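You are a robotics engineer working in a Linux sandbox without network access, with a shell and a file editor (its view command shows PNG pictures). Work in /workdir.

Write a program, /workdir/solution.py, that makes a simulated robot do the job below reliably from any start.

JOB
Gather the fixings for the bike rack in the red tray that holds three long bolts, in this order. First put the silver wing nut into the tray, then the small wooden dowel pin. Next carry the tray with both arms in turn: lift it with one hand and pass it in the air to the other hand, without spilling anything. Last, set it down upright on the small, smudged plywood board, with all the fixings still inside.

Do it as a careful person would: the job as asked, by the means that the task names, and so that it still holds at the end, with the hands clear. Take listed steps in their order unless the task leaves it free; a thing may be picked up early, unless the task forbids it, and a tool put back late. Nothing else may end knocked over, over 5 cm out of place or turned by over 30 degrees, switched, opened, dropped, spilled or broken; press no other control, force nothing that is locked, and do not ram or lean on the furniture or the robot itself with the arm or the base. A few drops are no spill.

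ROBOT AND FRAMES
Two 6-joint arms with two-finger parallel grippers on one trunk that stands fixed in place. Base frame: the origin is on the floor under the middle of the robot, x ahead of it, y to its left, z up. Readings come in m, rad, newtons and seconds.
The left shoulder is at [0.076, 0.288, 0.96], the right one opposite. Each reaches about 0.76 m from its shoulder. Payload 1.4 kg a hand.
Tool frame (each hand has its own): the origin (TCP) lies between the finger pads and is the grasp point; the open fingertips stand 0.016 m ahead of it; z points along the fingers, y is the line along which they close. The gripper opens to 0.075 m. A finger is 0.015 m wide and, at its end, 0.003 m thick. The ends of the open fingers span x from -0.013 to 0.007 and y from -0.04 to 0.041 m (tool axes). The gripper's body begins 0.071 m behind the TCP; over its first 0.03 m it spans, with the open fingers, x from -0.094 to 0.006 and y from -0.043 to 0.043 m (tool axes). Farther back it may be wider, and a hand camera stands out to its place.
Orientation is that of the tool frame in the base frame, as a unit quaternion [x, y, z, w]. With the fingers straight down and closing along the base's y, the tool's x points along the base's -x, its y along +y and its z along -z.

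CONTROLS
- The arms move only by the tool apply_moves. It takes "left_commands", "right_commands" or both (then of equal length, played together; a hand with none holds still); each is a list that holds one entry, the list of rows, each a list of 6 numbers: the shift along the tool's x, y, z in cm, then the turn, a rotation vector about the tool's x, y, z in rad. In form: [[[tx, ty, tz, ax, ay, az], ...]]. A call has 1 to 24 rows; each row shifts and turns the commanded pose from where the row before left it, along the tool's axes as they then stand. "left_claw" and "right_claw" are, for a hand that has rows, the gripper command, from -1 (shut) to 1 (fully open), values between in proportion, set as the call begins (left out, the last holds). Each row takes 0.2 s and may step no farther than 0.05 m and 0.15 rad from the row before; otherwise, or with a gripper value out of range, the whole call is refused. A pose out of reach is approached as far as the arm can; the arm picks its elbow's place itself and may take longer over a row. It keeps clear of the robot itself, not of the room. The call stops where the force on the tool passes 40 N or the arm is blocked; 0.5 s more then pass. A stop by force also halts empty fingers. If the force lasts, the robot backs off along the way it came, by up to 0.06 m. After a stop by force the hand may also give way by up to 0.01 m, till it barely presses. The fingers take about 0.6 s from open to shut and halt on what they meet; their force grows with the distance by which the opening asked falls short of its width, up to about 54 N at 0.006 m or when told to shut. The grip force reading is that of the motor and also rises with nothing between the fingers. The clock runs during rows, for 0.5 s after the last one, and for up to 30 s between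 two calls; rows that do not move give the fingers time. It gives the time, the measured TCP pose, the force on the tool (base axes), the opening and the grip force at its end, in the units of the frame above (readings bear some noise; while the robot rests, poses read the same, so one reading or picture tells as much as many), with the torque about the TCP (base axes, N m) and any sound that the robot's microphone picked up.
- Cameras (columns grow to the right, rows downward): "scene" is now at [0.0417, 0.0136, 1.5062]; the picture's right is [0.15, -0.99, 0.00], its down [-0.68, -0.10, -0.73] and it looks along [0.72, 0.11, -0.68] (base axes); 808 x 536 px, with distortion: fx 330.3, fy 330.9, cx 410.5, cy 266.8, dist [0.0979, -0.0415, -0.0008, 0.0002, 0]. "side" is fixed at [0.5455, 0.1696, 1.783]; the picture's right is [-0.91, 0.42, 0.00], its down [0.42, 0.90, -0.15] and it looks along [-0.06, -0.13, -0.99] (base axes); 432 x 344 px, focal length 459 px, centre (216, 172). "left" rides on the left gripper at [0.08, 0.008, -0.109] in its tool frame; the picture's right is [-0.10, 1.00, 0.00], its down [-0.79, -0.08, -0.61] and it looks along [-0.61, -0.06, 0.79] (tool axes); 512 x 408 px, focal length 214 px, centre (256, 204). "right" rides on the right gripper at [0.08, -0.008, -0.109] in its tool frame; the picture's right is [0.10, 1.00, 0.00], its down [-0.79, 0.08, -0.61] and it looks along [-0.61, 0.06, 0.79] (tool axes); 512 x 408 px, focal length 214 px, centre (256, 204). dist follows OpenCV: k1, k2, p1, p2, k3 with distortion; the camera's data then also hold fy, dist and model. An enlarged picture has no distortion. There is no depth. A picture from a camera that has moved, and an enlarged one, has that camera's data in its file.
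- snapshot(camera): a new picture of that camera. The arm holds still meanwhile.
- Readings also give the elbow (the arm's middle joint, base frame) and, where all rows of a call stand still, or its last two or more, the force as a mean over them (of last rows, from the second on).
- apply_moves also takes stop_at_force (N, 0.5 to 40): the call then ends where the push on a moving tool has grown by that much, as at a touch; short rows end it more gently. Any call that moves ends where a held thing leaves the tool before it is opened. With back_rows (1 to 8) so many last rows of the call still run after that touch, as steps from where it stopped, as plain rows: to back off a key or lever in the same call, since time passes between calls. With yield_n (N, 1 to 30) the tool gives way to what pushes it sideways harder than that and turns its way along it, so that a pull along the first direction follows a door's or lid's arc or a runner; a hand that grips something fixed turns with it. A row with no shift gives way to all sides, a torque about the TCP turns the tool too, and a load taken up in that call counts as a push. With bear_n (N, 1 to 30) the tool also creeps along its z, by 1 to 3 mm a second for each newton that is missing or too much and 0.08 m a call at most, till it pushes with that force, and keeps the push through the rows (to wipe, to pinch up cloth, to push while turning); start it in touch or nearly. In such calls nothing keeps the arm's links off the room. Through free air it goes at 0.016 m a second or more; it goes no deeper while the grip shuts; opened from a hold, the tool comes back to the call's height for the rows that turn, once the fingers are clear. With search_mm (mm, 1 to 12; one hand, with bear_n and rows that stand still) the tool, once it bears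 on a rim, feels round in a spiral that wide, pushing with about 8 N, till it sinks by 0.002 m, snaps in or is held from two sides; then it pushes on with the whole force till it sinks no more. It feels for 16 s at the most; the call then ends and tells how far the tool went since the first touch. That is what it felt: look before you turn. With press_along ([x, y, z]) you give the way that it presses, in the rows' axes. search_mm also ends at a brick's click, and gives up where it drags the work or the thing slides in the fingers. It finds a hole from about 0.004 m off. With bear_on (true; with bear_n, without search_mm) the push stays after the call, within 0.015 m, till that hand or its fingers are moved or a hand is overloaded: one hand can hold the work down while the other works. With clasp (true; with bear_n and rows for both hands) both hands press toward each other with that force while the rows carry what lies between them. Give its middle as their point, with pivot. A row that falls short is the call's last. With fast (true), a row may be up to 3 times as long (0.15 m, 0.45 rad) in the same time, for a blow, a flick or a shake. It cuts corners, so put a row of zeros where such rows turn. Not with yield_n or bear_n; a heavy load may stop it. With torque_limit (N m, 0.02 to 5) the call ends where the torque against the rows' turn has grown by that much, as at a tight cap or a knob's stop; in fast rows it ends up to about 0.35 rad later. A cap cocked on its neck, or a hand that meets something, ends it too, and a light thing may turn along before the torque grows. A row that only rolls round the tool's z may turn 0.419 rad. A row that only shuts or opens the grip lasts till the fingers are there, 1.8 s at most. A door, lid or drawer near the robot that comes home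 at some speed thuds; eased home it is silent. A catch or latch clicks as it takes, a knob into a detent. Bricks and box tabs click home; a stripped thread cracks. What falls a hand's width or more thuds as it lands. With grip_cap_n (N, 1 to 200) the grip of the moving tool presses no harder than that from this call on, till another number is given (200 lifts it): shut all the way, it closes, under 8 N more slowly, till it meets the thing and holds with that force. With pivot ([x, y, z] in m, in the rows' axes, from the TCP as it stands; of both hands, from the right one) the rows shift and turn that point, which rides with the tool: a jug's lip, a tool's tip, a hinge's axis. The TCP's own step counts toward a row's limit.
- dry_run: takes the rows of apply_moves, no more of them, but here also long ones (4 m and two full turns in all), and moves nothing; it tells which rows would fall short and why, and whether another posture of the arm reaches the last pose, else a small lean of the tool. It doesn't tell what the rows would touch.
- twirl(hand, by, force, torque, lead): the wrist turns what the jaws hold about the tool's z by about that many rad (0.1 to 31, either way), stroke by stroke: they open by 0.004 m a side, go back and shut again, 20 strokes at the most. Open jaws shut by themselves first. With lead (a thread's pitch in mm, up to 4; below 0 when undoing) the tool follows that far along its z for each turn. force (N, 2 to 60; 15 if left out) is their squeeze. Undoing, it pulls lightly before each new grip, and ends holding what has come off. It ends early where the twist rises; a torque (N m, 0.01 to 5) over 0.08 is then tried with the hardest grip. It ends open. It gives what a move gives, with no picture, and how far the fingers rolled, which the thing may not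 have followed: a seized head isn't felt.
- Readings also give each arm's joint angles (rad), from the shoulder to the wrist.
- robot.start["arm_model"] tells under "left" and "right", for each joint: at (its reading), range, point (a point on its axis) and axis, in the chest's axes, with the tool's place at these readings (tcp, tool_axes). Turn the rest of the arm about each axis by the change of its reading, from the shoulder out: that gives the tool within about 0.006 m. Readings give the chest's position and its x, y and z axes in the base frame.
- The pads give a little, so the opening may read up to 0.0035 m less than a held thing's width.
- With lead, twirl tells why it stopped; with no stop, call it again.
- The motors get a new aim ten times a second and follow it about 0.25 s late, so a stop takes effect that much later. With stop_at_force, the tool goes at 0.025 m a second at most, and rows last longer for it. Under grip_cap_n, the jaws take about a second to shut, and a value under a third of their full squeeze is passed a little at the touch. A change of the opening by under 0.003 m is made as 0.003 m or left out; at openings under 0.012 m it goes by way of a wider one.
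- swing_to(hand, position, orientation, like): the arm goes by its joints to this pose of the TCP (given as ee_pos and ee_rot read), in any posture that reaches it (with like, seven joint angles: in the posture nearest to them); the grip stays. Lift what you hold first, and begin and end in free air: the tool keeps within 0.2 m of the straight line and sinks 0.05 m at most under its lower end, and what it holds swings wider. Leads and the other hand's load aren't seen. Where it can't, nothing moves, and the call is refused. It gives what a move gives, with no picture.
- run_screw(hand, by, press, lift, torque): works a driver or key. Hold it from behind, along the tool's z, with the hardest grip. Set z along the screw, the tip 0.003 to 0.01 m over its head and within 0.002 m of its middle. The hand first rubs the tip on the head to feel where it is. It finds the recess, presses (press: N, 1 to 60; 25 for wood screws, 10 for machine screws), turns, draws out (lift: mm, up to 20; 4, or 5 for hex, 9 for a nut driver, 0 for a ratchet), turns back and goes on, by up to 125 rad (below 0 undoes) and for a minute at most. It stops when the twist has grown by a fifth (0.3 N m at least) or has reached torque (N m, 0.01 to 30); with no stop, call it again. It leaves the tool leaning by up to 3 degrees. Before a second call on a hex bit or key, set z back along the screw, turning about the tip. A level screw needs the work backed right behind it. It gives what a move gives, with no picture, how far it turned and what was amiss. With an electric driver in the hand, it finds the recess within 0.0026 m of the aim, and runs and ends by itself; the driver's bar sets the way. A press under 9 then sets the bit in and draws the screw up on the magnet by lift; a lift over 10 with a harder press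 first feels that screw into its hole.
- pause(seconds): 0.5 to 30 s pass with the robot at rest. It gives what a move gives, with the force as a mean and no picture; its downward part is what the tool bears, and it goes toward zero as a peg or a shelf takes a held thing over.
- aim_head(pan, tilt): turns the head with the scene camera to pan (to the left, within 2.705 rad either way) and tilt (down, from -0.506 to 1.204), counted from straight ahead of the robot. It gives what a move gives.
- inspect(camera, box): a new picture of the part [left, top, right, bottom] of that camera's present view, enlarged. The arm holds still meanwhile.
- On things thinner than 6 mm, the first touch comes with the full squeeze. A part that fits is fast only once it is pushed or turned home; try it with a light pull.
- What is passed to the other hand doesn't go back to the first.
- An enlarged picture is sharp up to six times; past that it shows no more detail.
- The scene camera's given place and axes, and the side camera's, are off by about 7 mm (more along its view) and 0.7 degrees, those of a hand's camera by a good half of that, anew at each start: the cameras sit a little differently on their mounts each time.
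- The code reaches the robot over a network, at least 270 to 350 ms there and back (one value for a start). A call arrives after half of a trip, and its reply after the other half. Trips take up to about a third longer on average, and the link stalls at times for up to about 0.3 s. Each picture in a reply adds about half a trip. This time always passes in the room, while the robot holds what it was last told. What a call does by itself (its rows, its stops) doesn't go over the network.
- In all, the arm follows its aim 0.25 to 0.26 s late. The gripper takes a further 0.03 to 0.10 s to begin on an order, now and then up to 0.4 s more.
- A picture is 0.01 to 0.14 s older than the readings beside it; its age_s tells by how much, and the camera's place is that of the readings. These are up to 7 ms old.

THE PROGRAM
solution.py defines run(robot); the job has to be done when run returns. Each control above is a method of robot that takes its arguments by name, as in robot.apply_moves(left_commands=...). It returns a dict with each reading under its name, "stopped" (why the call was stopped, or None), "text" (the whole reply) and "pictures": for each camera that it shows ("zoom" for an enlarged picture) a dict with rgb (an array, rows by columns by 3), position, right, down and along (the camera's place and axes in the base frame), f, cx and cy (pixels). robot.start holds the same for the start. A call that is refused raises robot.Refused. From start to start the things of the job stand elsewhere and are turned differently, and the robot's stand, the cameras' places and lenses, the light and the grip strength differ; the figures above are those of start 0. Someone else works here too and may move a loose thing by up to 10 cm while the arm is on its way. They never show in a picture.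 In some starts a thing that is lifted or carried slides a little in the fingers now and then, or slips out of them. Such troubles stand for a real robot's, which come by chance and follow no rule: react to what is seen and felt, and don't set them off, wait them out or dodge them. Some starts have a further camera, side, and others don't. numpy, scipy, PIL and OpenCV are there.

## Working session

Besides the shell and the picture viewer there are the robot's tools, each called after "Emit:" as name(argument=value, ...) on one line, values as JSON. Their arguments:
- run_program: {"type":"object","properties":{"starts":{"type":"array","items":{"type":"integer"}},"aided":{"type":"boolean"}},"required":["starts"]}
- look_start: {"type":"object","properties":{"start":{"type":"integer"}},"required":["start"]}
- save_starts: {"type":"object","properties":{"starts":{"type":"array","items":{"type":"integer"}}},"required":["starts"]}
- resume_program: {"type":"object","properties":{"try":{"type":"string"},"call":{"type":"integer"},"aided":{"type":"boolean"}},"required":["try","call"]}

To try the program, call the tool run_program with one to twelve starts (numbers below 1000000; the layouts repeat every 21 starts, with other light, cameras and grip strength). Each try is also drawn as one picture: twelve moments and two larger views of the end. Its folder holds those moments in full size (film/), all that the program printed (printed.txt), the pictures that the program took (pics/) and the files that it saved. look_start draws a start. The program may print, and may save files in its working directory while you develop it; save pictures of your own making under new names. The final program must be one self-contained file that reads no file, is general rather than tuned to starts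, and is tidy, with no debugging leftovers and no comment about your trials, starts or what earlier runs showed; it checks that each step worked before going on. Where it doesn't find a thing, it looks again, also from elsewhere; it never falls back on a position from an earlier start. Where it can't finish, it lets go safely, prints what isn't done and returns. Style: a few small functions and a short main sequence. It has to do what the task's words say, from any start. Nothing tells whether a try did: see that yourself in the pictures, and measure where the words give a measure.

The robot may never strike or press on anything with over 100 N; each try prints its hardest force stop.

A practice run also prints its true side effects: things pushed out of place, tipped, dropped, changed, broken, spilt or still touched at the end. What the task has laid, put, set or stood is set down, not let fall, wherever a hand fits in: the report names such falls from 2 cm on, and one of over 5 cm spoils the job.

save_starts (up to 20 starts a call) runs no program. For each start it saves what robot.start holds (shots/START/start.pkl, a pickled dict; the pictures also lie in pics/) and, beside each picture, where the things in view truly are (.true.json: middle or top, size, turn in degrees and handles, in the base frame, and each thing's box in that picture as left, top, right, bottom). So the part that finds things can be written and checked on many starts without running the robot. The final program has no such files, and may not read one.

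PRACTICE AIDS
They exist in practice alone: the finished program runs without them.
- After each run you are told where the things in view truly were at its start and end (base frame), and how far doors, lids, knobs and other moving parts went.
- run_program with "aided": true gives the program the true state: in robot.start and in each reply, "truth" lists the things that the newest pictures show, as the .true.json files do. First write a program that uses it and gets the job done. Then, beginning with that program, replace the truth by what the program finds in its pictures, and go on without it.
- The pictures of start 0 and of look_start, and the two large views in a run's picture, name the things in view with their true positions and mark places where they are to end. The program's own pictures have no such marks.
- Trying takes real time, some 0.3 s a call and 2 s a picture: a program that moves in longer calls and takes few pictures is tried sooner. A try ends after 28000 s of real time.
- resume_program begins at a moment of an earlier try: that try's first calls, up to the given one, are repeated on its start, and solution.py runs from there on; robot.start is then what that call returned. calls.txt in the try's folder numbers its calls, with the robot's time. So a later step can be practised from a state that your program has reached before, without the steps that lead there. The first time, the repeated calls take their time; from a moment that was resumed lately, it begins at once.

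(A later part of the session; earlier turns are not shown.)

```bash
        self.tool = frame(np.add(model["tcp"], chest), Rotation.from_matrix(np.array(model["tool_axes"]).T).as_matrix())
        self.wrist = self.points[5] + self.axes[5] * dot(self.points[4] - self.points[5], self.axes[5])
        self.base = self.points[0]

    def room(self, pose):
        """How far tool poses are from a joint's limit (rad) or from full stretch (eighths of a metre)."""
        moved = pose @ np.linalg.inv(self.tool)
        axes = moved[..., :3, :3]
        wrist = axes @ self.wrist + moved[..., :3, 3] - self.base
        ahead = np.cross(self.axes[1], UP)
        q1 = angle_about(self.axes[0], ahead, wrist)
        first = turn(q1[..., None] * self.axes[0])
        pitch_axis, roll_axis = first @ self.axes[1], axes @ self.axes[5]
        side = np.sign(dot(np.cross(self.axes[1], self.axes[5]), self.axes[4]))
        yaw_axis = side * unit(np.cross(pitch_axis, roll_axis))
        pitch = angle_about(pitch_axis, first @ self.axes[4], yaw_axis)
        q5 = angle_about(yaw_axis, turn(pitch[..., None] * pitch_axis) @ first @ self.axes[5], roll_axis)
        q6 = angle_about(roll_axis, yaw_axis, axes @ self.axes[4])
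        shoulder, elbow, fourth, centre = (complex(dot(p - self.base, ahead), p[2] - self.base[2])
                                           for p in (*self.points[1:4], self.wrist))
        goal = np.hypot(wrist[..., 0], wrist[..., 1]) + 1j * wrist[..., 2]
        goal = goal - (centre - fourth) * np.exp(-1j * pitch) - shoulder
        upper, fore = elbow - shoulder, fourth - elbow
        bend = np.arccos(np.clip((abs(goal) ** 2 - abs(upper) ** 2 - abs(fore) ** 2) / (2 * abs(upper * fore)), -1, 1))
        q2 = np.angle(upper * (abs(upper) + abs(fore) * np.exp(-1j * bend)) / goal)
        q3 = bend + np.angle(fore / upper)
        joints = wrap(self.rest + np.stack([q1, q2, q3, pitch - q2 - q3, q5, q6], -1))
        room = np.minimum(joints - self.limits[:, 0], self.limits[:, 1] - joints).min(-1)
        return np.minimum(room, 8 * (abs(upper) + abs(fore) - abs(goal)))

    def arc(self, start, goal, shares):
        """Poses at these shares of the way from start to goal, swinging round the shoulder."""
        ends = []
        for pose in (start, goal):
            yaw, roll, pitch = Rotation.from_matrix(pose[:3, :3] @ hand_axes(0)).as_euler("ZXY")
            x, y, z = pose[:3, 3] - self.base
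            ends.append([np.arctan2(y, x), np.hypot(x, y), z, wrap(yaw - np.arctan2(y, x)), -pitch, roll])
        bearing, radius, z, yaw, lean, roll = (ends[0] + np.outer(shares, np.subtract(ends[1], ends[0]))).T
        return frame(self.base + points(radius * np.cos(bearing), radius * np.sin(bearing), z),
                     hand_axes(bearing + yaw, lean, roll))


def rows_between(poses):
    steps = np.linalg.inv(poses[:-1]) @ poses[1:]
    return np.c_[100 * steps[:, :3, 3], Rotation.from_matrix(steps[:, :3, :3]).as_rotvec()]
''')
EOF
cat > src/4_arm.py <<'EOF'


class Arm:
    """One arm. Its poses are the readings, corrected by what its camera and its touches have shown."""

    def __init__(self, robot, name, side):
        self.robot, self.name, self.side, self.reply = robot, name, side, robot.start
        self.reach = Reach(robot.start["arm_model"][name], np.array(robot.start["chest position"]))
        self.shift, self.twist = np.zeros(3), np.eye(3)     # from the reading to the true pose
        self.mount = None       # how far the camera sits from its given place
        self.load = None        # the kind of thing held
        self.hold = None        # the hand's pose in the frame of that thing
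        self.taken_at = None    # the hand's pose when it took it

    @property
    def reading(self):
        return frame(self.reply[self.name + "_ee_pos"], Rotation.from_quat(self.reply[self.name + "_ee_rot"]).as_matrix())

    @property
    def pose(self):
        return frame(self.reading[:3, 3] + self.shift, self.twist @ self.reading[:3, :3])

    @property
    def opening(self):
        return self.reply[self.name + "_opening"]

    def as_read(self, pose):
        return frame(pose[..., :3, 3] - self.shift, self.twist.T @ pose[..., :3, :3])

    def room(self, poses):
        return self.reach.room(self.as_read(poses))

    def send(self, rows, **options):
        self.reply = self.robot.apply_moves(**{self.name + "_commands": [np.asarray(rows, float).tolist()]}, **options)
        if self.load and self.opening < 0.0008:
            lost, self.load = self.load, None
            raise Setback(f"the {lost.name} slipped out of the {self.name} hand")
        require(not self.reply["stopped"], f"the {self.name} arm stopped: {self.reply['stopped']}")

    def grip(self, opening):
        self.load = None
        self.send([[0] * 6], **{self.name + "_claw": 2 * opening / OPEN - 1})

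    def step(self, goal):
        """One smooth move from the measured pose toward goal; the joints' friction may leave it short."""
        ends = self.reading, self.as_read(goal)
        rows = rows_between(self.reach.arc(*ends, np.linspace(0, 1, 11)))
        effort = max(np.linalg.norm(rows[:, :3], axis=1).max() / 4.5, np.linalg.norm(rows[:, 3:], axis=1).max() / 0.14)
        time = np.linspace(0, 1, int(effort * (30 if self.load is TRAY else 16)) + 2)
        rows = rows_between(self.reach.arc(*ends, time ** 2 * (3 - 2 * time)))
        for part in np.array_split(rows, (len(rows) + 23) // 24):
            self.send(part)

    def move(self, goal):
        for _ in range(3):
            self.step(goal)
            error = np.linalg.norm((self.pose - goal)[:3, 3])
            require(error < 0.04, f"the {self.name} arm is held up")
            if error < 0.006:
                break

    def lower(self, goal, start, beyond=0.0, give=0.007):
        """Step down from start over goal to beyond under it, unless the hand is held back by give on the way.

        Gives the height over goal at which it ends, no longer pressing.
        """
        self.step(backed(goal, start))
        height, lost = self.pose[2, 3] - goal[2, 3], 0.0
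        while height > 0.0015 - beyond and lost < give:
            aim = max(height - 0.005, -beyond)
            self.step(backed(goal, aim))
            height = self.pose[2, 3] - goal[2, 3]
            lost = max(lost + height - aim - 0.0005, 0.0)
        if lost >= give:
            self.step(frame((lost + 0.002) * UP) @ self.pose)
        return height

    def rise(self, height):
        if self.pose[2, 3] < height - 0.01:
            self.move(backed(self.pose, height - self.pose[2, 3]))

    def park(self):
        """Go up and aside, out of the head camera's view of the bench."""
        aside = frame([0.3, 0.52 * self.side, 1.0], hand_axes(0.6 * self.side, 0.3))
        if apart(self.pose, aside) > 0.05:
            self.rise(BENCH + HOVER)
            self.move(aside)

    def look(self):
        picture = self.robot.snapshot(camera=self.name)["pictures"][self.name]
        return View(picture, self.pose @ frame(self.mount) @ np.linalg.inv(self.reading))

    def find_mount(self):
        """Work out from the open fingertips where the camera sits; if they don't show well, try elsewhere."""
        self.grip(OPEN)
        for x, y in ((0.34, 0.3), (0.42, 0.22), (0.42, 0.34), (0.46, 0.14), (None, None)):
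            picture = self.robot.inspect(camera=self.name, box=[156, 90, 356, 250])["pictures"]["zoom"]
            view, flip = View(picture, np.linalg.inv(self.reading)), np.diag([1, -1, 1, 1])
            (score, one), (other_score, other) = (search(v, FINGER, FINGER_TIP, 0.012, yaws=np.zeros(1))
                                                  for v in (view, view.moved(flip)))
            one, other, camera = one[:3, 3], (flip @ other)[:3, 3], view.pose[:3, 3]
            if min(score, other_score) > 0.7 and abs(one[0] - other[0]) < 0.0015:
                scale = 2 * FINGER_TIP[1] / (one[1] - other[1])
                self.mount = FINGER_TIP * [1, 0, 1] + scale * (camera - (one + other) / 2) - camera
                return
            require(x, f"the {self.name} camera doesn't show its fingertips")
            self.move(frame([x, y * self.side, 0.95], hand_axes(0, 0.2)))

    def align(self, tray):
        """Correct the readings by where the hand's camera sees the tray, whose pose is known."""
        share, seen = fit_tray(self.look(), tray, self.pose[:3, 3], 0.015, 0.07)
        true = tray @ np.linalg.inv(seen) @ self.pose
        shift, twist = (true - self.reading)[:3, 3], true[:3, :3] @ self.reading[:3, :3].T
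        require(share > 0.25 and np.linalg.norm(shift) < 0.05 and Rotation.from_matrix(twist).magnitude() < 0.22,
                f"the {self.name} camera doesn't see the tray where it was")
        self.shift, self.twist = shift, twist
EOF
cat > src/5_cell.py <<'EOF'


class Cell:
    """The robot and what it knows of the bench."""

    def __init__(self, robot):
        self.robot = robot
        self.arms = [Arm(robot, "left", 1), Arm(robot, "right", -1)]
        self.place = {}         # pose of each thing, at the middle of its underside
        self.eyes = {}          # whole view of each fixed camera
        self.depth_fix = None   # how the head camera is off along its view
        self.overview = self.bare = self.contents = None
        self.before = {}        # the tray's contents before each fixing went in
        self.receiver = None    # the arm to which the tray has been passed

    def zoom(self, middle, half, camera="scene"):
        if camera not in self.eyes:
            self.eyes[camera] = View(self.robot.snapshot(camera=camera)["pictures"][camera])
        corners = self.eyes[camera].pixel(middle + mirrored([[*np.broadcast_to(half, 2), 0]]))
        corners = np.clip(corners, 0, self.eyes[camera].log.shape[1::-1])
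        box = np.r_[corners.min(0), corners.max(0)].astype(int).tolist()
        view = View(self.robot.inspect(camera=camera, box=box)["pictures"]["zoom"])
        return view.moved(self.depth_fix) if camera == "scene" and self.depth_fix is not None else view

    def survey(self):
        """With the arms aside, see where the bench is bare, where the tray stands and what is in it."""
        for arm in self.arms:
            arm.park()
        self.overview = self.zoom(WORK_MIDDLE, WORK_HALF + 0.03)
        hue = self.overview.tone((-1, 1, 0))
        usual = np.percentile(self.overview.from_above(hue, WORK_MIDDLE, WORK_HALF / 2, 0.004), 45)
        self.bare = cv2.blur(np.float32(np.abs(hue - usual) < 0.07), (45, 45))
        rough = self.find(TRAY)
        view = self.zoom(rough[:3, 3] + 0.02 * UP, 0.13)
        share, tray = fit_tray(view, rough, rough[:3, 3], 0.02, np.array([0.02, 0.02, 0.1]))
        require(share > 0.5, "the tray doesn't show as standing upright")
        self.contents = tray_contents(view, tray)
        if self.depth_fix is None:
            self.depth_fix = frame(view.pose[:3, 2] * (BENCH - tray[2, 3]) / view.pose[2, 2])
            self.overview, tray = self.overview.moved(self.depth_fix), self.depth_fix @ tray
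        base = BENCH + (BOARD.size[2] if self.receiver and tray[2, 3] > BENCH + BOARD.size[2] / 2 else 0)
        ray = (tray - view.pose)[:3, 3]
        self.place[TRAY] = level(tray[:3, 3] + ray * (base - tray[2, 3]) / ray[2], yaw_of(tray))

    def looks(self, kind):
        """Ever more thorough rounds of looking, each a list of views with the middle and half size of their zones."""
        def zones(rows, columns):
            half = WORK_HALF / [rows, columns]
            x, y = grid(np.arange(1 - rows, rows, 2), np.arange(1 - columns, columns, 2))
            return [(middle, half + 0.005) for middle in WORK_MIDDLE + points(x * half[0], y * half[1], 0)]

        def zoomed(rows, columns, camera="scene"):
            return [(self.zoom(middle, half + kind.size[0] / 2, camera), middle, half) for middle, half in zones(rows, columns)]

        def from_hand(middle, half):
            arm = self.arms[int(middle[1] < 0)]
            self.arms[int(middle[1] >= 0)].park()
            arm.move(frame([min(middle[0] - 0.05, 0.47), middle[1], 0.93], hand_axes(0, 0.15)))
            return arm.look(), middle, half

        yield zoomed(1, 2) if kind in (NUT, DOWEL) else [(self.overview, WORK_MIDDLE, WORK_HALF)]
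        yield zoomed(2, 4)
        if "side" in self.robot.start["pictures"]:
            yield zoomed(1, 2, "side")
        views = [from_hand(*zone) for zone in zones(2, 4)]
        for arm in self.arms:
            arm.park()
        yield views

    def spot(self, kind, views):
        """The pose of the best match in a round of looking, or None if there is no good one."""
        found = []
        for view, middle, half in views:
            on_bench = self.overview.from_above(self.bare, middle, half, kind.step) > 0.4
            found.append(search(view, kind, middle, half, on_bench if kind in (NUT, DOWEL) else 1.0))
        score, pose = max(found, key=lambda entry: entry[0])
        return pose if score > 0.68 else None

    def find(self, kind):
        for views in self.looks(kind):
            pose = self.spot(kind, views)
            if pose is not None:
                self.place[kind] = pose
                return pose
        raise Setback(f"the {kind.name} is nowhere to be seen")

    def glance(self, kind):
        """One look for a thing that may be hidden or gone; tells whether it was seen."""
        pose = self.spot(kind, next(self.looks(kind)))
        if pose is not None:
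            self.place[kind] = pose
        return pose is not None

    def sight(self, arm, kind, within):
        """Locate a fixing anew with the hand's camera."""
        score, pose = search(arm.look(), kind, self.place[kind][:3, 3], within)
        require(score > 0.6, f"the {kind.name} is no longer where it was")
        self.place[kind] = pose

    def watch(self, arm):
        """See with the head camera where the carried tray is, and so how it sits in the hand."""
        guess = arm.pose @ np.linalg.inv(arm.hold)
        view = self.zoom(guess[:3, 3] + 0.02 * UP, 0.14)
        share, tray = fit_tray(view, guess, arm.pose[:3, 3], np.array([0.012, 0.012, 0.006]), 0.12)
        if share > 0.25:
            arm.hold = np.linalg.inv(tray) @ arm.pose
        self.place[TRAY] = arm.pose @ np.linalg.inv(arm.hold)
        return self.place[TRAY]


def tray_contents(view, tray):
    """Map of what isn't red on the tray's floor, in square millimetres."""
    red = np.nan_to_num(tray_mask(view), nan=-1)
    middle = carry(tray, np.array([0.012 * UP]))[0]
    local = view.moved(np.linalg.inv(level(middle, wrap(yaw_of(tray), np.pi))))
    return np.uint8(local.from_above(red, np.zeros(3), (0.066, 0.041), 0.001) < 0)
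EOF
cat > src/6_plan.py <<'EOF'


# ---------------------------------------------------------------- planning

def hand_points():
    """Points on the edges of the fingers, a little open, and on the camera, in the tool frame."""
    back = np.linspace(0, 1, 10)
    edges = [points(x, side * (AJAR / 2 + thick * (0.003 + 0.025 * back)), 0.015 - 0.076 * back)
             for x in (0.006, -0.006 - 0.088 * back) for side in (1, -1) for thick in (0, 1)]
    return np.vstack(edges + [points(*grid([0.076, 0.1], [-0.02, 0, 0.02], [-0.132, -0.108]))])


HAND = hand_points()
PINCH = np.array([0.001, 0.0, 0.012])       # where the fingertips hold a small thing, in the tool frame
DRAFT = 0.17                                # outward slope of the tray's walls


def clearance(cell, hands, ignore):
    """Least distance of each hand pose from the things on the bench; the tray counts as its walls."""
    spots, gap = carry(hands, HAND), np.full(len(hands), np.inf)
    for kind, pose in cell.place.items():
        if kind not in ignore:
            local = carry(np.linalg.inv(pose), spots)
            beside = (np.abs(local[..., :2]) - np.array(kind.size[:2]) / 2).max(-1)
            if kind is TRAY:
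                beside = np.abs(beside + 0.004) - 0.004
            gap = np.minimum(gap, np.maximum(beside, local[..., 2] - kind.size[2]).min(1))
    return gap


def cheapest(cell, arm, hands, cost, height, ignore):
    """Cost and index of the best of some hand poses that are clear of things and in reach, also from height over them."""
    room = np.minimum(arm.room(hands), arm.room(backed(hands, height)))
    usable = np.flatnonzero(room > 0.06)
    gap = clearance(cell, hands[usable], ignore)
    total = np.full(len(hands), np.inf)
    total[usable] = (cost[usable] + (np.maximum(0.2 - room[usable], 0) / 0.08) ** 2
                     + np.where(gap > 0, (np.maximum(0.016 - gap, 0) / 0.004) ** 2, np.inf))
    return total.min(), total.argmin()


def plan_pinch(cell, arm, kind, spots, yaw, freedom, spot_cost=0.0):
    """Cost and hand pose for fingertips down at one of the spots, heading along yaw within about freedom."""
    spot, askew, lean, roll = grid(np.arange(len(spots)), np.radians(np.arange(-180, 180, 10)),
                                   np.linspace(0, 0.75, 11), np.linspace(-0.32, 0.32, 9))
    axes = hand_axes(yaw + askew, lean, roll)
    offset = -axes @ PINCH
    offset[:, 2] = -(axes @ (HAND * [1, 0.4, 1]).T)[:, 2].min(1)
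    hands, askew = frame(spots[spot] + offset, axes), np.abs(wrap(askew, np.pi))
    cost = np.where(askew < 2 * freedom, (askew / freedom) ** 2, np.inf) + (lean / 0.5) ** 2 + (roll / 0.16) ** 2
    cost, best = cheapest(cell, arm, hands, cost + (spot_cost + np.zeros(len(spots)))[spot], HOVER, [kind])
    return cost, hands[best]


def plan_pick(cell, arm, kind):
    return plan_pinch(cell, arm, kind, cell.place[kind][None, :3, 3], yaw_of(cell.place[kind]), 0.28)


def plan_release(cell, arm, kind):
    """Aim for a groove between the bolts, in the part of the tray that is kept for this fixing."""
    tray = level(cell.place[TRAY][:3, 3], wrap(yaw_of(cell.place[TRAY]), np.pi))
    spots = carry(tray, points([0.02, -0.02, 0], 0.014 if kind is NUT else -0.014, 0.004))
    return plan_pinch(cell, arm, kind, spots, yaw_of(tray), 1.0)


def wall_grips(arm, wall, lean, slide=0.0):
    """Hand poses, in the tray's frame, that grip a wall with the tray toward the other arm; odd walls are short."""
    spot = points(slide, arm.side * np.where(wall % 2, 0.079, 0.054), 0.034)
    return level(np.zeros(3), wall * np.pi / 2) @ frame(spot, hand_axes(0, lean, -arm.side * DRAFT))


def plan_lift(cell, arm, walls=range(4)):
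    """Cost, wall and hand pose for lifting the tray; a short wall leaves the hands more room for passing it."""
    wall, lean, slide = grid(walls, np.linspace(0.5, 0.9, 9), np.linspace(-0.02, 0.02, 5))
    hands = cell.place[TRAY] @ wall_grips(arm, wall, lean, slide)
    cost = 3 * (1 - wall % 2) + ((lean - 0.6) / 0.2) ** 2 + (slide / 0.008) ** 2
    cost, best = cheapest(cell, arm, hands, cost, CARRY + 0.015, [TRAY])
    return cost, wall[best], hands[best]


def plan_landing(cell, arm, hold):
    """Cost and pose of the tray on the middle of the board, in line with it as far as the arm allows."""
    askew = np.radians(np.arange(-180, 180, 5))
    trays = level(cell.place[BOARD][:3, 3] + BOARD.size[2] * UP, yaw_of(cell.place[BOARD]) + askew)
    swing = np.arccos(np.clip(dot((trays @ hold)[:, :3, 1], arm.pose[:3, 1]), -1, 1))
    cost, best = cheapest(cell, arm, trays @ hold, np.abs(wrap(askew, np.pi)) / 0.08 + swing, CARRY, [TRAY])
    return cost, trays[best]


def plan_taking(cell, arm, wall):
    """Hand pose on the carried tray, clear of the other arm and leaning so that the board can be reached."""
    holds = wall_grips(arm, np.array(wall), np.linspace(0.3, 0.8, 6))
    costs = [plan_landing(cell, arm, hold)[0] + ((lean - 0.6) / 0.2) ** 2 for hold, lean in zip(holds, np.linspace(0.3, 0.8, 6))]
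    for index in np.argsort(costs):
        hand = cell.place[TRAY] @ holds[index]
        if np.isfinite(costs[index]) and arm.room(np.array([hand, backed(hand, HOVER)])).min() > 0.12:
            closer = frame([0, -0.015 * arm.side, 0]) @ hand
            rows = rows_between(np.array([arm.reading, arm.as_read(backed(hand, HOVER)), arm.as_read(closer)]))
            if "fall short" not in cell.robot.dry_run(**{arm.name + "_commands": [rows.tolist()]})["text"]:
                return hand
    raise Setback(f"the {arm.name} hand can't take the tray over")
EOF
cat > src/7_job.py <<'EOF'


# ---------------------------------------------------------------- the steps of the job

def planned(plan, complaint):
    require(np.isfinite(plan[0]), complaint)
    return plan[-1]


def take(arm, kind, pose, least, most):
    """Shut the fingers on a thing that lies at pose, and check by the opening that they have it."""
    arm.grip(0.0)
    require(least < arm.opening < most, f"the {arm.name} hand missed the {kind.name}")
    arm.hold, arm.taken_at = np.linalg.inv(pose) @ arm.pose, arm.pose


def release(arm):
    arm.grip(AJAR if arm.load is TRAY else arm.opening + 0.012)
    arm.rise(arm.pose[2, 3] + 0.06)


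def pick(cell, arm, kind):
    """Pick a fixing off the bench; the first touch tells its true height, and the hand aims again if that was off."""
    complaint = f"the {kind.name} is out of reach"
    arm.grip(AJAR)
    arm.move(backed(planned(plan_pick(cell, arm, kind), complaint), HOVER))
    cell.sight(arm, kind, 0.045)
    hand = planned(plan_pick(cell, arm, kind), complaint)
    arm.move(backed(hand, HOVER))
    for _ in range(3):
        arm.move(backed(hand, 0.04))
        before = cell.place[kind]
        cell.sight(arm, kind, 0.025)
        hand = frame((cell.place[kind] - before)[:3, 3]) @ hand
        height = arm.lower(hand, 0.018, beyond=0.025)
        arm.shift[2] -= height
        if abs(height) < 0.003:
            break
    take(arm, kind, cell.place[kind], 0.004, 0.02)
    arm.load = kind
    arm.rise(hand[2, 3] + HOVER)


def over_tray(cell, arm, kind):
    """Bring the hand over the tray and let it see the tray; gives the hand's pose for releasing a fixing there."""
    for look in (True, False):
        hand = planned(plan_release(cell, arm, kind), "the tray is out of reach")
        arm.move(backed(hand, HOVER))
        if look:
            arm.align(cell.place[TRAY])
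    return hand


def bring_nearer(cell, arm, kind):
    """Lay a fixing on bare bench toward the tray, for the other hand."""
    bare = cell.overview.from_above(cell.bare, WORK_MIDDLE, WORK_HALF, 0.02) > 0.97
    spots = WORK_MIDDLE + 0.02 * np.pad(np.argwhere(bare) - np.array(bare.shape) // 2, ((0, 0), (0, 1)))
    distance = np.linalg.norm(spots - [0.5, -0.06 * arm.side, BENCH], axis=1)
    near = np.argsort(distance)[:12]
    hand = planned(plan_pinch(cell, arm, kind, spots[near], 0.6 * arm.side, 1.0, distance[near] / 0.02), "no bare spot")
    arm.move(backed(hand, HOVER))
    arm.lower(hand, 0.025, beyond=0.025)
    release(arm)


def has_gone_in(cell, kind):
    """Whether the tray shows something that it didn't before the fixing was fetched."""
    new = cell.contents & ~cv2.dilate(cell.before.setdefault(kind, cell.contents), np.ones((3, 3)))
    return cv2.morphologyEx(new, cv2.MORPH_OPEN, np.ones((3, 3))).sum() > 30


def gather(cell, kind):
    """Put one fixing into the tray."""
    cell.survey()
    if has_gone_in(cell, kind) and not cell.glance(kind):
        return
    cell.find(BOARD)
    cell.find(kind)
    if kind is NUT:
        cell.glance(DOWEL)
    plans = [(plan_pick(cell, arm, kind)[0], min(plan_release(cell, arm, kind)[0], 100)) for arm in cell.arms]
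    best = np.argmin(np.sum(plans, 1))
    arm = cell.arms[best]
    if plans[best][1] == 100:
        pick(cell, arm, kind)
        bring_nearer(cell, arm, kind)
        raise Setback(f"the {kind.name} had to be brought within the other hand's reach")
    over_tray(cell, arm, kind)
    pick(cell, arm, kind)
    height = arm.lower(over_tray(cell, arm, kind), 0.025, beyond=0.015)
    require(height < 0.028, f"the {kind.name} didn't go down into the tray")
    release(arm)
    del cell.place[kind]
    cell.survey()
    require(has_gone_in(cell, kind) or not cell.glance(kind), f"the {kind.name} isn't in the tray")


def grip_wall(cell, arm, hand):
    """From over it, put the fingers round a wall of the tray and shut them."""
    arm.move(backed(hand, 0.055))
    arm.align(cell.place[TRAY])
    require(arm.lower(hand, 0.032) < 0.008, "the fingers didn't get round the tray's wall")
    take(arm, TRAY, cell.place[TRAY], 0.001, 0.012)


def lift_tray(cell, arm):
    """Lift the tray by a wall; gives that wall's number."""
    arm.grip(AJAR)
    plan = plan_lift(cell, arm)
    arm.move(backed(planned(plan, "the tray is out of reach"), HOVER - 0.015))
    arm.align(cell.place[TRAY])
    grip_wall(cell, arm, planned(plan_lift(cell, arm, [plan[1]]), "the tray is out of reach"))
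    arm.load = TRAY
    arm.move(frame((BENCH + CARRY - cell.place[TRAY][2, 3]) * UP) @ arm.pose)
    return plan[1]


def pass_tray(cell, giver, taker, wall):
    """Hold the tray level before the chest, and let the other hand take it by the opposite wall."""
    x = np.clip((cell.place[TRAY] + cell.place[BOARD])[0, 3] / 2, 0.5, 0.56)
    meeting = level([x, 0.0, BENCH + CARRY], -wall * np.pi / 2)
    for _ in range(3):
        giver.move(meeting @ giver.hold)
        if tilt_of(cell.watch(giver)) < 0.05:
            break
    taker.grip(AJAR)
    hand = plan_taking(cell, taker, wall)
    taker.move(backed(hand, HOVER))
    taker.align(cell.watch(giver))
    grip_wall(cell, taker, hand)
    giver.grip(AJAR)
    taker.load, cell.receiver = TRAY, taker
    giver.rise(giver.pose[2, 3] + 0.06)
    giver.park()


def land_tray(cell, arm):
    """Set the tray down on the board, guided by the head camera."""
    cell.glance(BOARD)
    for height in (CARRY - BOARD.size[2], 0.03, 0.03):
        cell.watch(arm)
        goal = planned(plan_landing(cell, arm, arm.hold), "the board is out of reach")
        arm.move(frame(height * UP) @ goal @ arm.hold)
    cell.watch(arm)
    arm.lower(goal @ arm.hold, 0.012, beyond=0.03, give=0.013)
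    release(arm)


def move_tray(cell):
    """Carry the tray to the board with both arms in turn; once passed, it stays with the hand that took it."""
    cell.survey()
    if cell.receiver:
        cell.glance(BOARD)
        lift_tray(cell, cell.receiver)
    else:
        cell.find(BOARD)
        giver, taker = sorted(cell.arms, key=lambda arm: plan_lift(cell, arm)[0])
        pass_tray(cell, giver, taker, lift_tray(cell, giver))
    land_tray(cell, cell.receiver)
    cell.survey()
    cell.glance(BOARD)
    require(cell.place[TRAY][2, 3] > BENCH + 0.01 and apart(cell.place[TRAY], cell.place[BOARD]) < 0.02,
            "the tray isn't on the middle of the board")


def let_go(cell):
    """Open the empty hand, put what the other holds back down, and draw both away."""
    for arm in sorted(cell.arms, key=lambda arm: arm.load is not None):
        try:
            if arm.load:
                arm.rise(arm.taken_at[2, 3] + CARRY)
                arm.move(backed(arm.taken_at, CARRY))
                arm.lower(arm.taken_at, 0.02, beyond=0.09, give=0.013)
            arm.grip(max(arm.opening, AJAR))
            arm.rise(arm.pose[2, 3] + 0.05 * (arm.pose[2, 3] < 0.9))
            arm.park()
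        except (Setback, cell.robot.Refused) as setback:
            print("While letting go:", setback)


def succeeds(cell, step, *things):
    for _ in range(TRIES):
        try:
            step(cell, *things)
            return True
        except (Setback, cell.robot.Refused) as setback:
            print("Setback:", setback)
            let_go(cell)
    return False


def prepare(cell):
    cell.robot.aim_head(pan=0.0, tilt=0.95)
    for arm in cell.arms:
        arm.find_mount()
        arm.park()


def run(robot):
    cell = Cell(robot)
    steps = [("cameras ready", prepare), ("wing nut in the tray", gather, NUT), ("dowel pin in the tray", gather, DOWEL),
             ("tray passed over and set on the board", move_tray)]
    for index, (_, *step) in enumerate(steps):
        if not succeeds(cell, *step):
            print("Not done:", "; ".join(name for name, *_ in steps[index:]))
            return
    print("Done.")
EOF
cat > dev/hook.py <<'EOF'


# ======== practice-only logging ========
import pickle as _pickle, traceback as _tb, time as _time
_f=None; _T={}; _n=[0]; _store=[]
def _say(*a): print(*a,file=_f,flush=True)
def _mm(v): return np.round(1000*np.asarray(v),1).tolist()
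def _dg(A): return np.round(np.degrees(Rotation.from_matrix(A[:3,:3]).as_rotvec()),1).tolist()
def _hand(P):
    y,r,p=np.degrees(Rotation.from_matrix(P[:3,:3]@hand_axes(0)).as_euler('ZXY')); return '%s y%.0f l%.0f r%.0f'%(np.round(P[:3,3],3).tolist(),y,-p,r)
class _Spy:
    def __init__(s,r): s._r=r; s.start=r.start; s.Refused=r.Refused; s.calls=0; s._truth(r.start)
    def _truth(s,r):
        for t in r.get('truth') or []:
            if t['name'] in('wing nut','dowel pin','bolt tray','rough plywood blank'):
                key=(t['centre'],t['yaw'],t['tilt'])
                if _T.get(t['name'])!=key: _say('      TRUTH',t['name'],*key)
                _T[t['name']]=key
    def __getattr__(s,name):
        def call(**k):
            r=getattr(s._r,name)(**k); s.calls+=1; s._truth(r)
            extra=[l for l in r['text'].split('\n') if not l.startswith(('time','left_','right_','chest','head')) and 'joints allow' not in l]
            if name in('apply_moves','dry_run') and (extra or r.get('stopped')): _say('   TEXT',name,r.get('stopped'),*extra)
            return r
        return call
def _wrap(owner,name,after):
    fn=owner[name] if isinstance(owner,dict) else getattr(owner,name)
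    def w(*a,**k):
        r=fn(*a,**k); after(r,*a,**k); return r
    if isinstance(owner,dict): owner[name]=w
    else: setattr(owner,name,w)
def _save(im,tag):
    _n[0]+=1; cv2.imwrite('dbg_%02d_%s.jpg'%(_n[0],tag),im); return _n[0]
def _fit(r,view,pose,pivot,shift,tilt):
    im=view.picture['rgb'][...,::-1].copy()
    for Q,c in((pose,(255,128,0)),(r[1],(0,255,0))): cv2.polylines(im,[np.int32(16*cv2.convexHull(np.float32(view.pixel(carry(Q,TRAY_HULL)))).clip(-3000,3000))],True,c,1,cv2.LINE_AA,4)
    _store.append(('fit',_n[0]+1,view.picture,view.correction,pose,pivot,shift,tilt,dict(_T)))
    _say('  FIT #%d share %.2f at %s yaw %.1f tilt %s moved %s %s'%(_save(im,'fit'),r[0],_mm(r[1][:3,3]),np.degrees(yaw_of(r[1])),np.degrees(r[1][:2,2]).round(1).tolist(),_mm((r[1]-pose)[:3,3]),_dg(r[1]@np.linalg.inv(pose))))
def _search(r,view,kind,middle,half,*a,**k):
    n=''
    if np.max(half)<.1 and kind is not FINGER:
        im=view.picture['rgb'][...,::-1].copy()
        for q in view.pixel(carry(r[1],kind.on)): cv2.circle(im,(int(q[0]),int(q[1])),0,(0,255,0),-1)
        _store.append(('search',_n[0]+1,view.picture,view.correction,kind.name,middle,half,dict(_T))); n='#%d'%_save(im,'part')
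    _say('  SEARCH',n,kind.name,'%.2f'%r[0],_mm(r[1][:3,3]),'yaw %.0f'%np.degrees(yaw_of(r[1])))
_g=globals()
_wrap(_g,'fit_tray',_fit); _wrap(_g,'search',_search)
_wrap(Arm,'step',lambda r,a,g:_say(' ',a.robot.calls,'t%.0f'%a.reply['time'],a.name[0],_hand(g),'err',_mm((a.pose-g)[:3,3]),_dg(a.pose@np.linalg.inv(g)),'room %.2f'%a.room(g),'op',a.opening,'F',a.reply[a.name+'_ft_force']))
_wrap(Arm,'grip',lambda r,a,o:_say(' ',a.robot.calls,'GRIP',a.name,o,'->',a.opening,a.reply[a.name+'_finger_force']))
_wrap(Arm,'lower',lambda r,a,*b,**k:_say('  LOWER',a.name,'ends at %.1f'%(1000*r)))
_wrap(Arm,'align',lambda r,a,t:_say('  ALIGN',a.name,_mm(a.shift),_dg(a.twist)))
_wrap(Arm,'find_mount',lambda r,a:_say('  MOUNT',a.name,_mm(a.mount)))
_wrap(_g,'has_gone_in',lambda r,c,k:_say('  GONE_IN',k.name,r,cv2.morphologyEx(c.contents&~cv2.dilate(c.before[k],np.ones((3,3))),cv2.MORPH_OPEN,np.ones((3,3))).sum()))
for _p in('plan_pick','plan_release','plan_lift'): _wrap(_g,_p,lambda r,c,a,*b,_p=_p:_say('  PLAN',_p,a.name,'%.1f'%r[0],_hand(r[-1])))
def _req(c,m):
    if not c: _say('!! SETBACK',m); raise Setback(m)
require=_req
_run=run
def run(robot):
    global _f
    _f=open('trace.txt','w'); t0=_time.process_time(); spy=_Spy(robot)
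    try: _run(spy)
    except Exception: _say(_tb.format_exc()); print(_tb.format_exc()[-1200:])
    _say('END calls',spy.calls,'cpu %.0f'%(_time.process_time()-t0)); _pickle.dump(_store,open('store.pkl','wb'))
EOF
cat > build.sh <<'EOF'
#!/bin/sh
cd /workdir; cat src/[1-9]_*.py > final.py
if [ "$1" = clean ]; then cp final.py solution.py; else cat final.py dev/hook.py > solution.py; fi
python3 -c "import solution" && wc -l final.py
EOF
chmod +x build.sh; ./build.sh; python3 -m pyflakes final.py 2>&1 | head; python3 --version
```

```text
848 final.py
python3.13: No module named pyflakes
Python 3.13.15
```

Emit:
run_program(starts=[22], aided=true)

```text
start 22: the program ran to its end; ended at 248 s after 142 calls; force stops 0; side effects: none; picture: runs/011_start22/film.png
truly, at the start (base frame, m): wing nut middle [0.535, -0.02, 0.772], turned 59.0 degrees; bolt tray middle [0.56, 0.191, 0.782], turned 67.0 degrees; dowel pin middle [0.423, 0.243, 0.767], turned 57.0 degrees; rough plywood blank middle [0.594, -0.179, 0.771], turned -136.0 degrees; long bolt middle [0.535, 0.204, 0.773], turned 67.0 degrees; long bolt middle [0.559, 0.189, 0.773], turned -113.0 degrees; long bolt middle [0.587, 0.182, 0.773], turned 67.0 degrees
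truly, at the end (base frame, m): wing nut middle [0.535, -0.02, 0.772], turned 59.0 degrees; bolt tray middle [0.56, 0.191, 0.782], turned 67.0 degrees; dowel pin middle [0.423, 0.243, 0.767], turned 57.0 degrees; rough plywood blank middle [0.594, -0.179, 0.771], turned -136.0 degrees; long bolt middle [0.587, 0.182, 0.773], turned 67.0 degrees; long bolt middle [0.535, 0.204, 0.773], turned 67.0 degrees; long bolt middle [0.559, 0.189, 0.773], turned -113.0 degrees; pencil middle [0.68, 0.1, 0.766], turned -78.0 degrees; hand brush middle [0.85, -0.103, 0.801], turned -10.0 degrees
truly, parts that move: top bench drawer slides from 0 (shut) to 400 (open) mm: 0 at the start, 0 to 0 on the way, 0 at the end; bench cupboard door turns from 0 (shut) to 105 (open) degrees: 0 at the start, 0 to 0 on the way, 0 at the end
Setback: the left arm is held up
While letting go: the left arm is held up
While letting go: 1.0026666666666668 is not a number from -1 to 1
Setback: the left arm is held up
While letting go: the left arm is held up
While letting go: 1.0026666666666668 is not a number from -1 to 1
Setback: the left arm is held up
While letting go: the left arm is held up
While letting go: 1.0026666666666668 is not a number from -1 to 1
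Setback: the left arm is held up
While letting go: the left arm is held up
While letting go: 1.0026666666666668 is not a number from -1 to 1
Setback: the left arm is held up
While letting go: the left arm is held up
While letting go: 1.0026666666666668 is not a number from -1 to 1
Not done: wing nut in the tray; dowel pin in the tray; tray passed over and set on the board
```

```bash
cd /workdir; ls runs | tail -5; cat runs/011_start22/trace.txt | head -80; cat runs/011_start22/printed.txt; cat runs/011_start22/calls.txt | head -40
```

```text
010_start41
010_start44
010_start48
010_start56
011_start22
      TRUTH wing nut [0.535, -0.02, 0.772] 59.0 0
      TRUTH bolt tray [0.56, 0.191, 0.782] 67.0 0
      TRUTH dowel pin [0.423, 0.243, 0.767] 57.0 0
      TRUTH rough plywood blank [0.594, -0.179, 0.771] -136.0 0
  2 GRIP left 0.075 -> 0.0751 0.1
  SEARCH  fingertip 0.97 [4.0, 39.1, 14.5] yaw 0
  SEARCH  fingertip 0.91 [3.8, 41.4, 14.5] yaw 0
  MOUNT left [-0.6, 0.8, 4.5]
  4 t7 l [0.3, 0.52, 1.0] y34 l17 r0 err [-0.1, -0.2, -1.7] [-0.0, 0.4, -0.0] room 0.42 op 0.0751 F [4.3, 4.3, 2.9]
  5 GRIP right 0.075 -> 0.0751 0.1
  SEARCH  fingertip 0.89 [9.9, 36.8, 14.5] yaw 0
  SEARCH  fingertip 0.49 [8.0, 52.0, 14.5] yaw 0
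  7 t11 r [0.34, -0.3, 0.95] y-0 l11 r0 err [-0.4, 0.3, -0.1] [0.2, 0.3, 0.4] room 0.52 op 0.0751 F [3.3, -0.7, 0.5]
  SEARCH  fingertip 0.84 [9.4, 37.4, 14.5] yaw 0
  SEARCH  fingertip 0.97 [9.8, 41.1, 14.5] yaw 0
  MOUNT right [-4.3, 1.9, 1.3]
  9 t14 r [0.3, -0.52, 1.0] y-34 l17 r0 err [-3.6, 1.6, 0.1] [-0.4, -0.3, -0.4] room 0.42 op 0.0751 F [-4.0, 5.3, -4.2]
  SEARCH  red tray 1.00 [562.0, 199.2, 762.0] yaw 66
  FIT #1 share 0.89 at [566.5, 198.2, 757.0] yaw 67.5 tilt [1.3, -1.5] moved [4.4, -0.9, -5.0] [1.6, 1.3, 1.0]
  GONE_IN wing nut False 0
  SEARCH  plywood board 0.90 [592.7, -177.7, 762.0] yaw 43
  SEARCH  wing nut 0.94 [532.9, -16.7, 762.0] yaw 57
  SEARCH  wing nut 0.57 [766.5, 268.7, 762.0] yaw 137
  SEARCH  dowel pin 0.55 [535.0, -185.7, 762.0] yaw 58
  SEARCH  dowel pin 0.92 [421.7, 252.1, 762.0] yaw 57
  PLAN plan_pick left 2.3 [0.531, -0.015, 0.779] y57 l4 r-14
  PLAN plan_release left 2.3 [0.541, 0.185, 0.782] y-13 l13 r0
  PLAN plan_pick right 0.8 [0.531, -0.02, 0.778] y57 l26 r0
  PLAN plan_release right inf [0.561, 0.22, 0.783] y-113 l-0 r-18
  PLAN plan_release left 2.3 [0.541, 0.185, 0.782] y-13 l13 r0
  17 t29 l [0.541, 0.185, 0.872] y-13 l13 r0 err [1.6, 2.5, 6.5] [-0.1, -1.0, -0.1] room 0.22 op 0.0751 F [-7.9, 3.1, -0.9]
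  18 t30 l [0.541, 0.185, 0.872] y-13 l13 r0 err [0.5, 1.4, -0.2] [0.0, -0.0, -0.1] room 0.22 op 0.0751 F [-7.7, 2.8, -1.6]
  FIT #2 share 0.91 at [566.5, 188.3, 764.2] yaw 64.8 tilt [-2.8, -1.6] moved [3.7, -10.0, 2.2] [1.7, -2.8, -2.8]
  ALIGN left [1.5, 12.0, -1.1] [-1.7, 2.8, 2.8]
  PLAN plan_release left 2.3 [0.541, 0.185, 0.782] y-13 l13 r0
  20 t32 l [0.541, 0.185, 0.872] y-13 l13 r0 err [-1.0, -2.6, -11.3] [-0.0, 1.7, 0.4] room 0.28 op 0.0751 F [-2.1, 0.3, -1.3]
  21 t34 l [0.541, 0.185, 0.872] y-13 l13 r0 err [0.2, -2.0, 0.5] [0.0, 0.1, 0.0] room 0.28 op 0.0751 F [-3.6, 0.8, -1.5]
  22 GRIP left 0.032 -> 0.0323 0.1
  PLAN plan_pick left 2.3 [0.53, -0.015, 0.779] y-123 l4 r14
  23 t40 l [0.512, -0.003, 0.869] y-123 l4 r14 err [-0.3, 5.8, -0.2] [1.1, -0.2, 0.6] room 0.22 op 0.0323 F [6.2, -4.7, 0.5]
  SEARCH #3 wing nut 1.00 [537.1, -20.8, 762.0] yaw 62
  PLAN plan_pick left 2.4 [0.535, -0.019, 0.778] y62 l0 r-14
   TEXT apply_moves None left hand out of reach, approached as far as the arm can: row 9 (row 9: the arm can't take that pose from this posture; short by 0.002 m and 0.07 rad)
   TEXT apply_moves None left hand out of reach, approached as far as the arm can: row 1 (row 1: the arm can't take that pose from this posture; short by 0.001 m and 0.105 rad)
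  26 t45 l [0.516, -0.008, 0.868] y62 l0 r-14 err [-5.6, 8.6, 7.7] [30.0, -17.5, -161.6] room 0.20 op 0.0323 F [-4.5, 3.4, 0.6]
   TEXT apply_moves None left hand out of reach, approached as far as the arm can: row 3 (row 3: the arm can't take that pose from this posture; short by 0.003 m and 0.035 rad)
   TEXT apply_moves None left hand out of reach, approached as far as the arm can: row 1 (row 1: the arm can't take that pose from this posture; short by 0.002 m and 0.087 rad)
  28 t48 l [0.516, -0.008, 0.868] y62 l0 r-14 err [-9.1, 11.3, 5.2] [29.0, -16.0, -157.9] room 0.20 op 0.0323 F [-2.2, 2.3, 0.0]
   TEXT apply_moves None left hand out of reach, approached as far as the arm can: row 6 (row 6: the arm can't take that pose from this posture; short by 0.002 m and 0.052 rad)
   TEXT apply_moves None left hand out of reach, approached as far as the arm can: row 1 (row 1: the arm can't take that pose from this posture; short by 0.001 m and 0.105 rad)
  30 t51 l [0.516, -0.008, 0.868] y62 l0 r-14 err [-12.7, 14.1, 8.5] [28.1, -14.9, -152.6] room 0.20 op 0.0323 F [0.2, 0.2, 0.3]
   TEXT apply_moves None left hand out of reach, approached as far as the arm can: row 6 (row 6: the arm can't take that pose from this posture; short by 0.002 m and 0.052 rad)
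   TEXT apply_moves None left hand out of reach, approached as far as the arm can: row 1 (row 1: the arm can't take that pose from this posture; short by 0.003 m and 0.105 rad)
  32 t54 l [0.526, -0.014, 0.818] y62 l0 r-14 err [-28.9, 21.9, 55.3] [26.8, -13.4, -147.7] room 0.20 op 0.0323 F [0.0, 0.6, 0.5]
!! SETBACK the left arm is held up
  33 GRIP left 0.0323 -> 0.0323 0.0
   TEXT apply_moves None left hand out of reach, approached as far as the arm can: row 1 (row 1: the arm can't take that pose from this posture; short by 0.018 m and 0.0 rad)
  34 t56 l [0.491, 0.008, 0.924] y-88 l5 r8 err [3.9, 1.1, -50.2] [0.3, 0.5, 0.6] room -0.10 op 0.0323 F [-0.7, 0.0, 1.4]
!! SETBACK the left arm is held up
  36 t64 l [0.3, 0.52, 1.0] y34 l17 r0 err [1.1, 2.3, -1.9] [-0.1, 0.2, -0.4] room 0.49 op 0.0323 F [1.7, 1.8, 1.8]
  SEARCH  red tray 1.00 [562.3, 200.7, 762.0] yaw 66
  FIT #4 share 0.88 at [562.5, 198.1, 762.4] yaw 67.5 tilt [1.2, -1.5] moved [0.2, -2.6, 0.4] [1.5, 1.2, 1.2]
  GONE_IN wing nut False 0
  SEARCH  plywood board 0.90 [592.7, -177.7, 762.0] yaw 44
  SEARCH  wing nut 0.93 [532.9, -16.6, 762.0] yaw 57
  SEARCH  wing nut 0.57 [766.3, 268.6, 762.0] yaw 137
  SEARCH  dowel pin 0.55 [534.9, -185.8, 762.0] yaw 59
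  SEARCH  dowel pin 0.94 [421.8, 252.2, 762.0] yaw 57
  PLAN plan_pick left 2.3 [0.53, -0.015, 0.779] y-123 l4 r14
  PLAN plan_release left 2.3 [0.54, 0.185, 0.782] y-13 l13 r0
  PLAN plan_pick right 0.8 [0.531, -0.02, 0.778] y57 l26 r0
  PLAN plan_release right inf [0.561, 0.22, 0.783] y-113 l-0 r-18
  PLAN plan_release left 2.3 [0.54, 0.185, 0.782] y-13 l13 r0
  43 t78 l [0.54, 0.185, 0.872] y-13 l13 r0 err [0.5, 1.7, 9.1] [-0.5, -1.0, 0.8] room 0.28 op 0.0323 F [-12.5, 4.6, -1.6]
  44 t79 l [0.54, 0.185, 0.872] y-13 l13 r0 err [0.5, 0.1, 1.2] [0.1, 0.2, 0.2] room 0.28 op 0.0323 F [-2.7, 0.1, -0.2]
  FIT #5 share 0.92 at [562.8, 198.5, 762.3] yaw 67.4 tilt [0.6, 0.2] moved [0.1, 0.3, 0.3] [-0.2, 0.6, -0.1]
  ALIGN left [0.3, 11.2, -1.7] [-1.4, 2.2, 2.9]
  PLAN plan_release left 2.3 [0.54, 0.185, 0.782] y-13 l13 r0
  46 t81 l [0.54, 0.185, 0.872] y-13 l13 r0 err [0.4, -1.4, -0.6] [0.3, -0.1, -0.0] room 0.26 op 0.0323 F [-7.6, 2.4, -0.3]
  47 GRIP left 0.032 -> 0.0323 0.1
Setback: the left arm is held up
While letting go: the left arm is held up
While letting go: 1.0026666666666668 is not a number from -1 to 1
Setback: the left arm is held up
While letting go: the left arm is held up
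While letting go: 1.0026666666666668 is not a number from -1 to 1
Setback: the left arm is held up
While letting go: the left arm is held up
While letting go: 1.0026666666666668 is not a number from -1 to 1
Setback: the left arm is held up
While letting go: the left arm is held up
While letting go: 1.0026666666666668 is not a number from -1 to 1
Setback: the left arm is held up
While letting go: the left arm is held up
While letting go: 1.0026666666666668 is not a number from -1 to 1
Not done: wing nut in the tray; dowel pin in the tray; tray passed over and set on the board
1 1.4 s aim_head
2 2.5 s apply_moves
3 2.8 s inspect
4 6.8 s apply_moves
5 7.9 s apply_moves
6 8.3 s inspect
7 10.6 s apply_moves
8 11.0 s inspect
9 14.1 s apply_moves
10 14.4 s snapshot
11 15.0 s inspect
12 15.9 s inspect
13 17.6 s inspect
14 18.1 s inspect
15 21.3 s inspect
16 21.9 s inspect
17 29.1 s apply_moves
18 30.1 s apply_moves
19 30.6 s snapshot
20 32.4 s apply_moves
21 33.5 s apply_moves
22 34.9 s apply_moves
23 40.4 s apply_moves
24 40.8 s snapshot
25 43.8 s apply_moves
26 45.0 s apply_moves
27 46.5 s apply_moves
28 47.5 s apply_moves
29 49.5 s apply_moves
30 50.7 s apply_moves
31 52.8 s apply_moves
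32 53.9 s apply_moves
33 54.9 s apply_moves
34 56.1 s apply_moves
35 60.0 s apply_moves
36 63.5 s apply_moves
37 64.0 s inspect
38 65.0 s inspect
39 66.3 s inspect
40 66.9 s inspect
```

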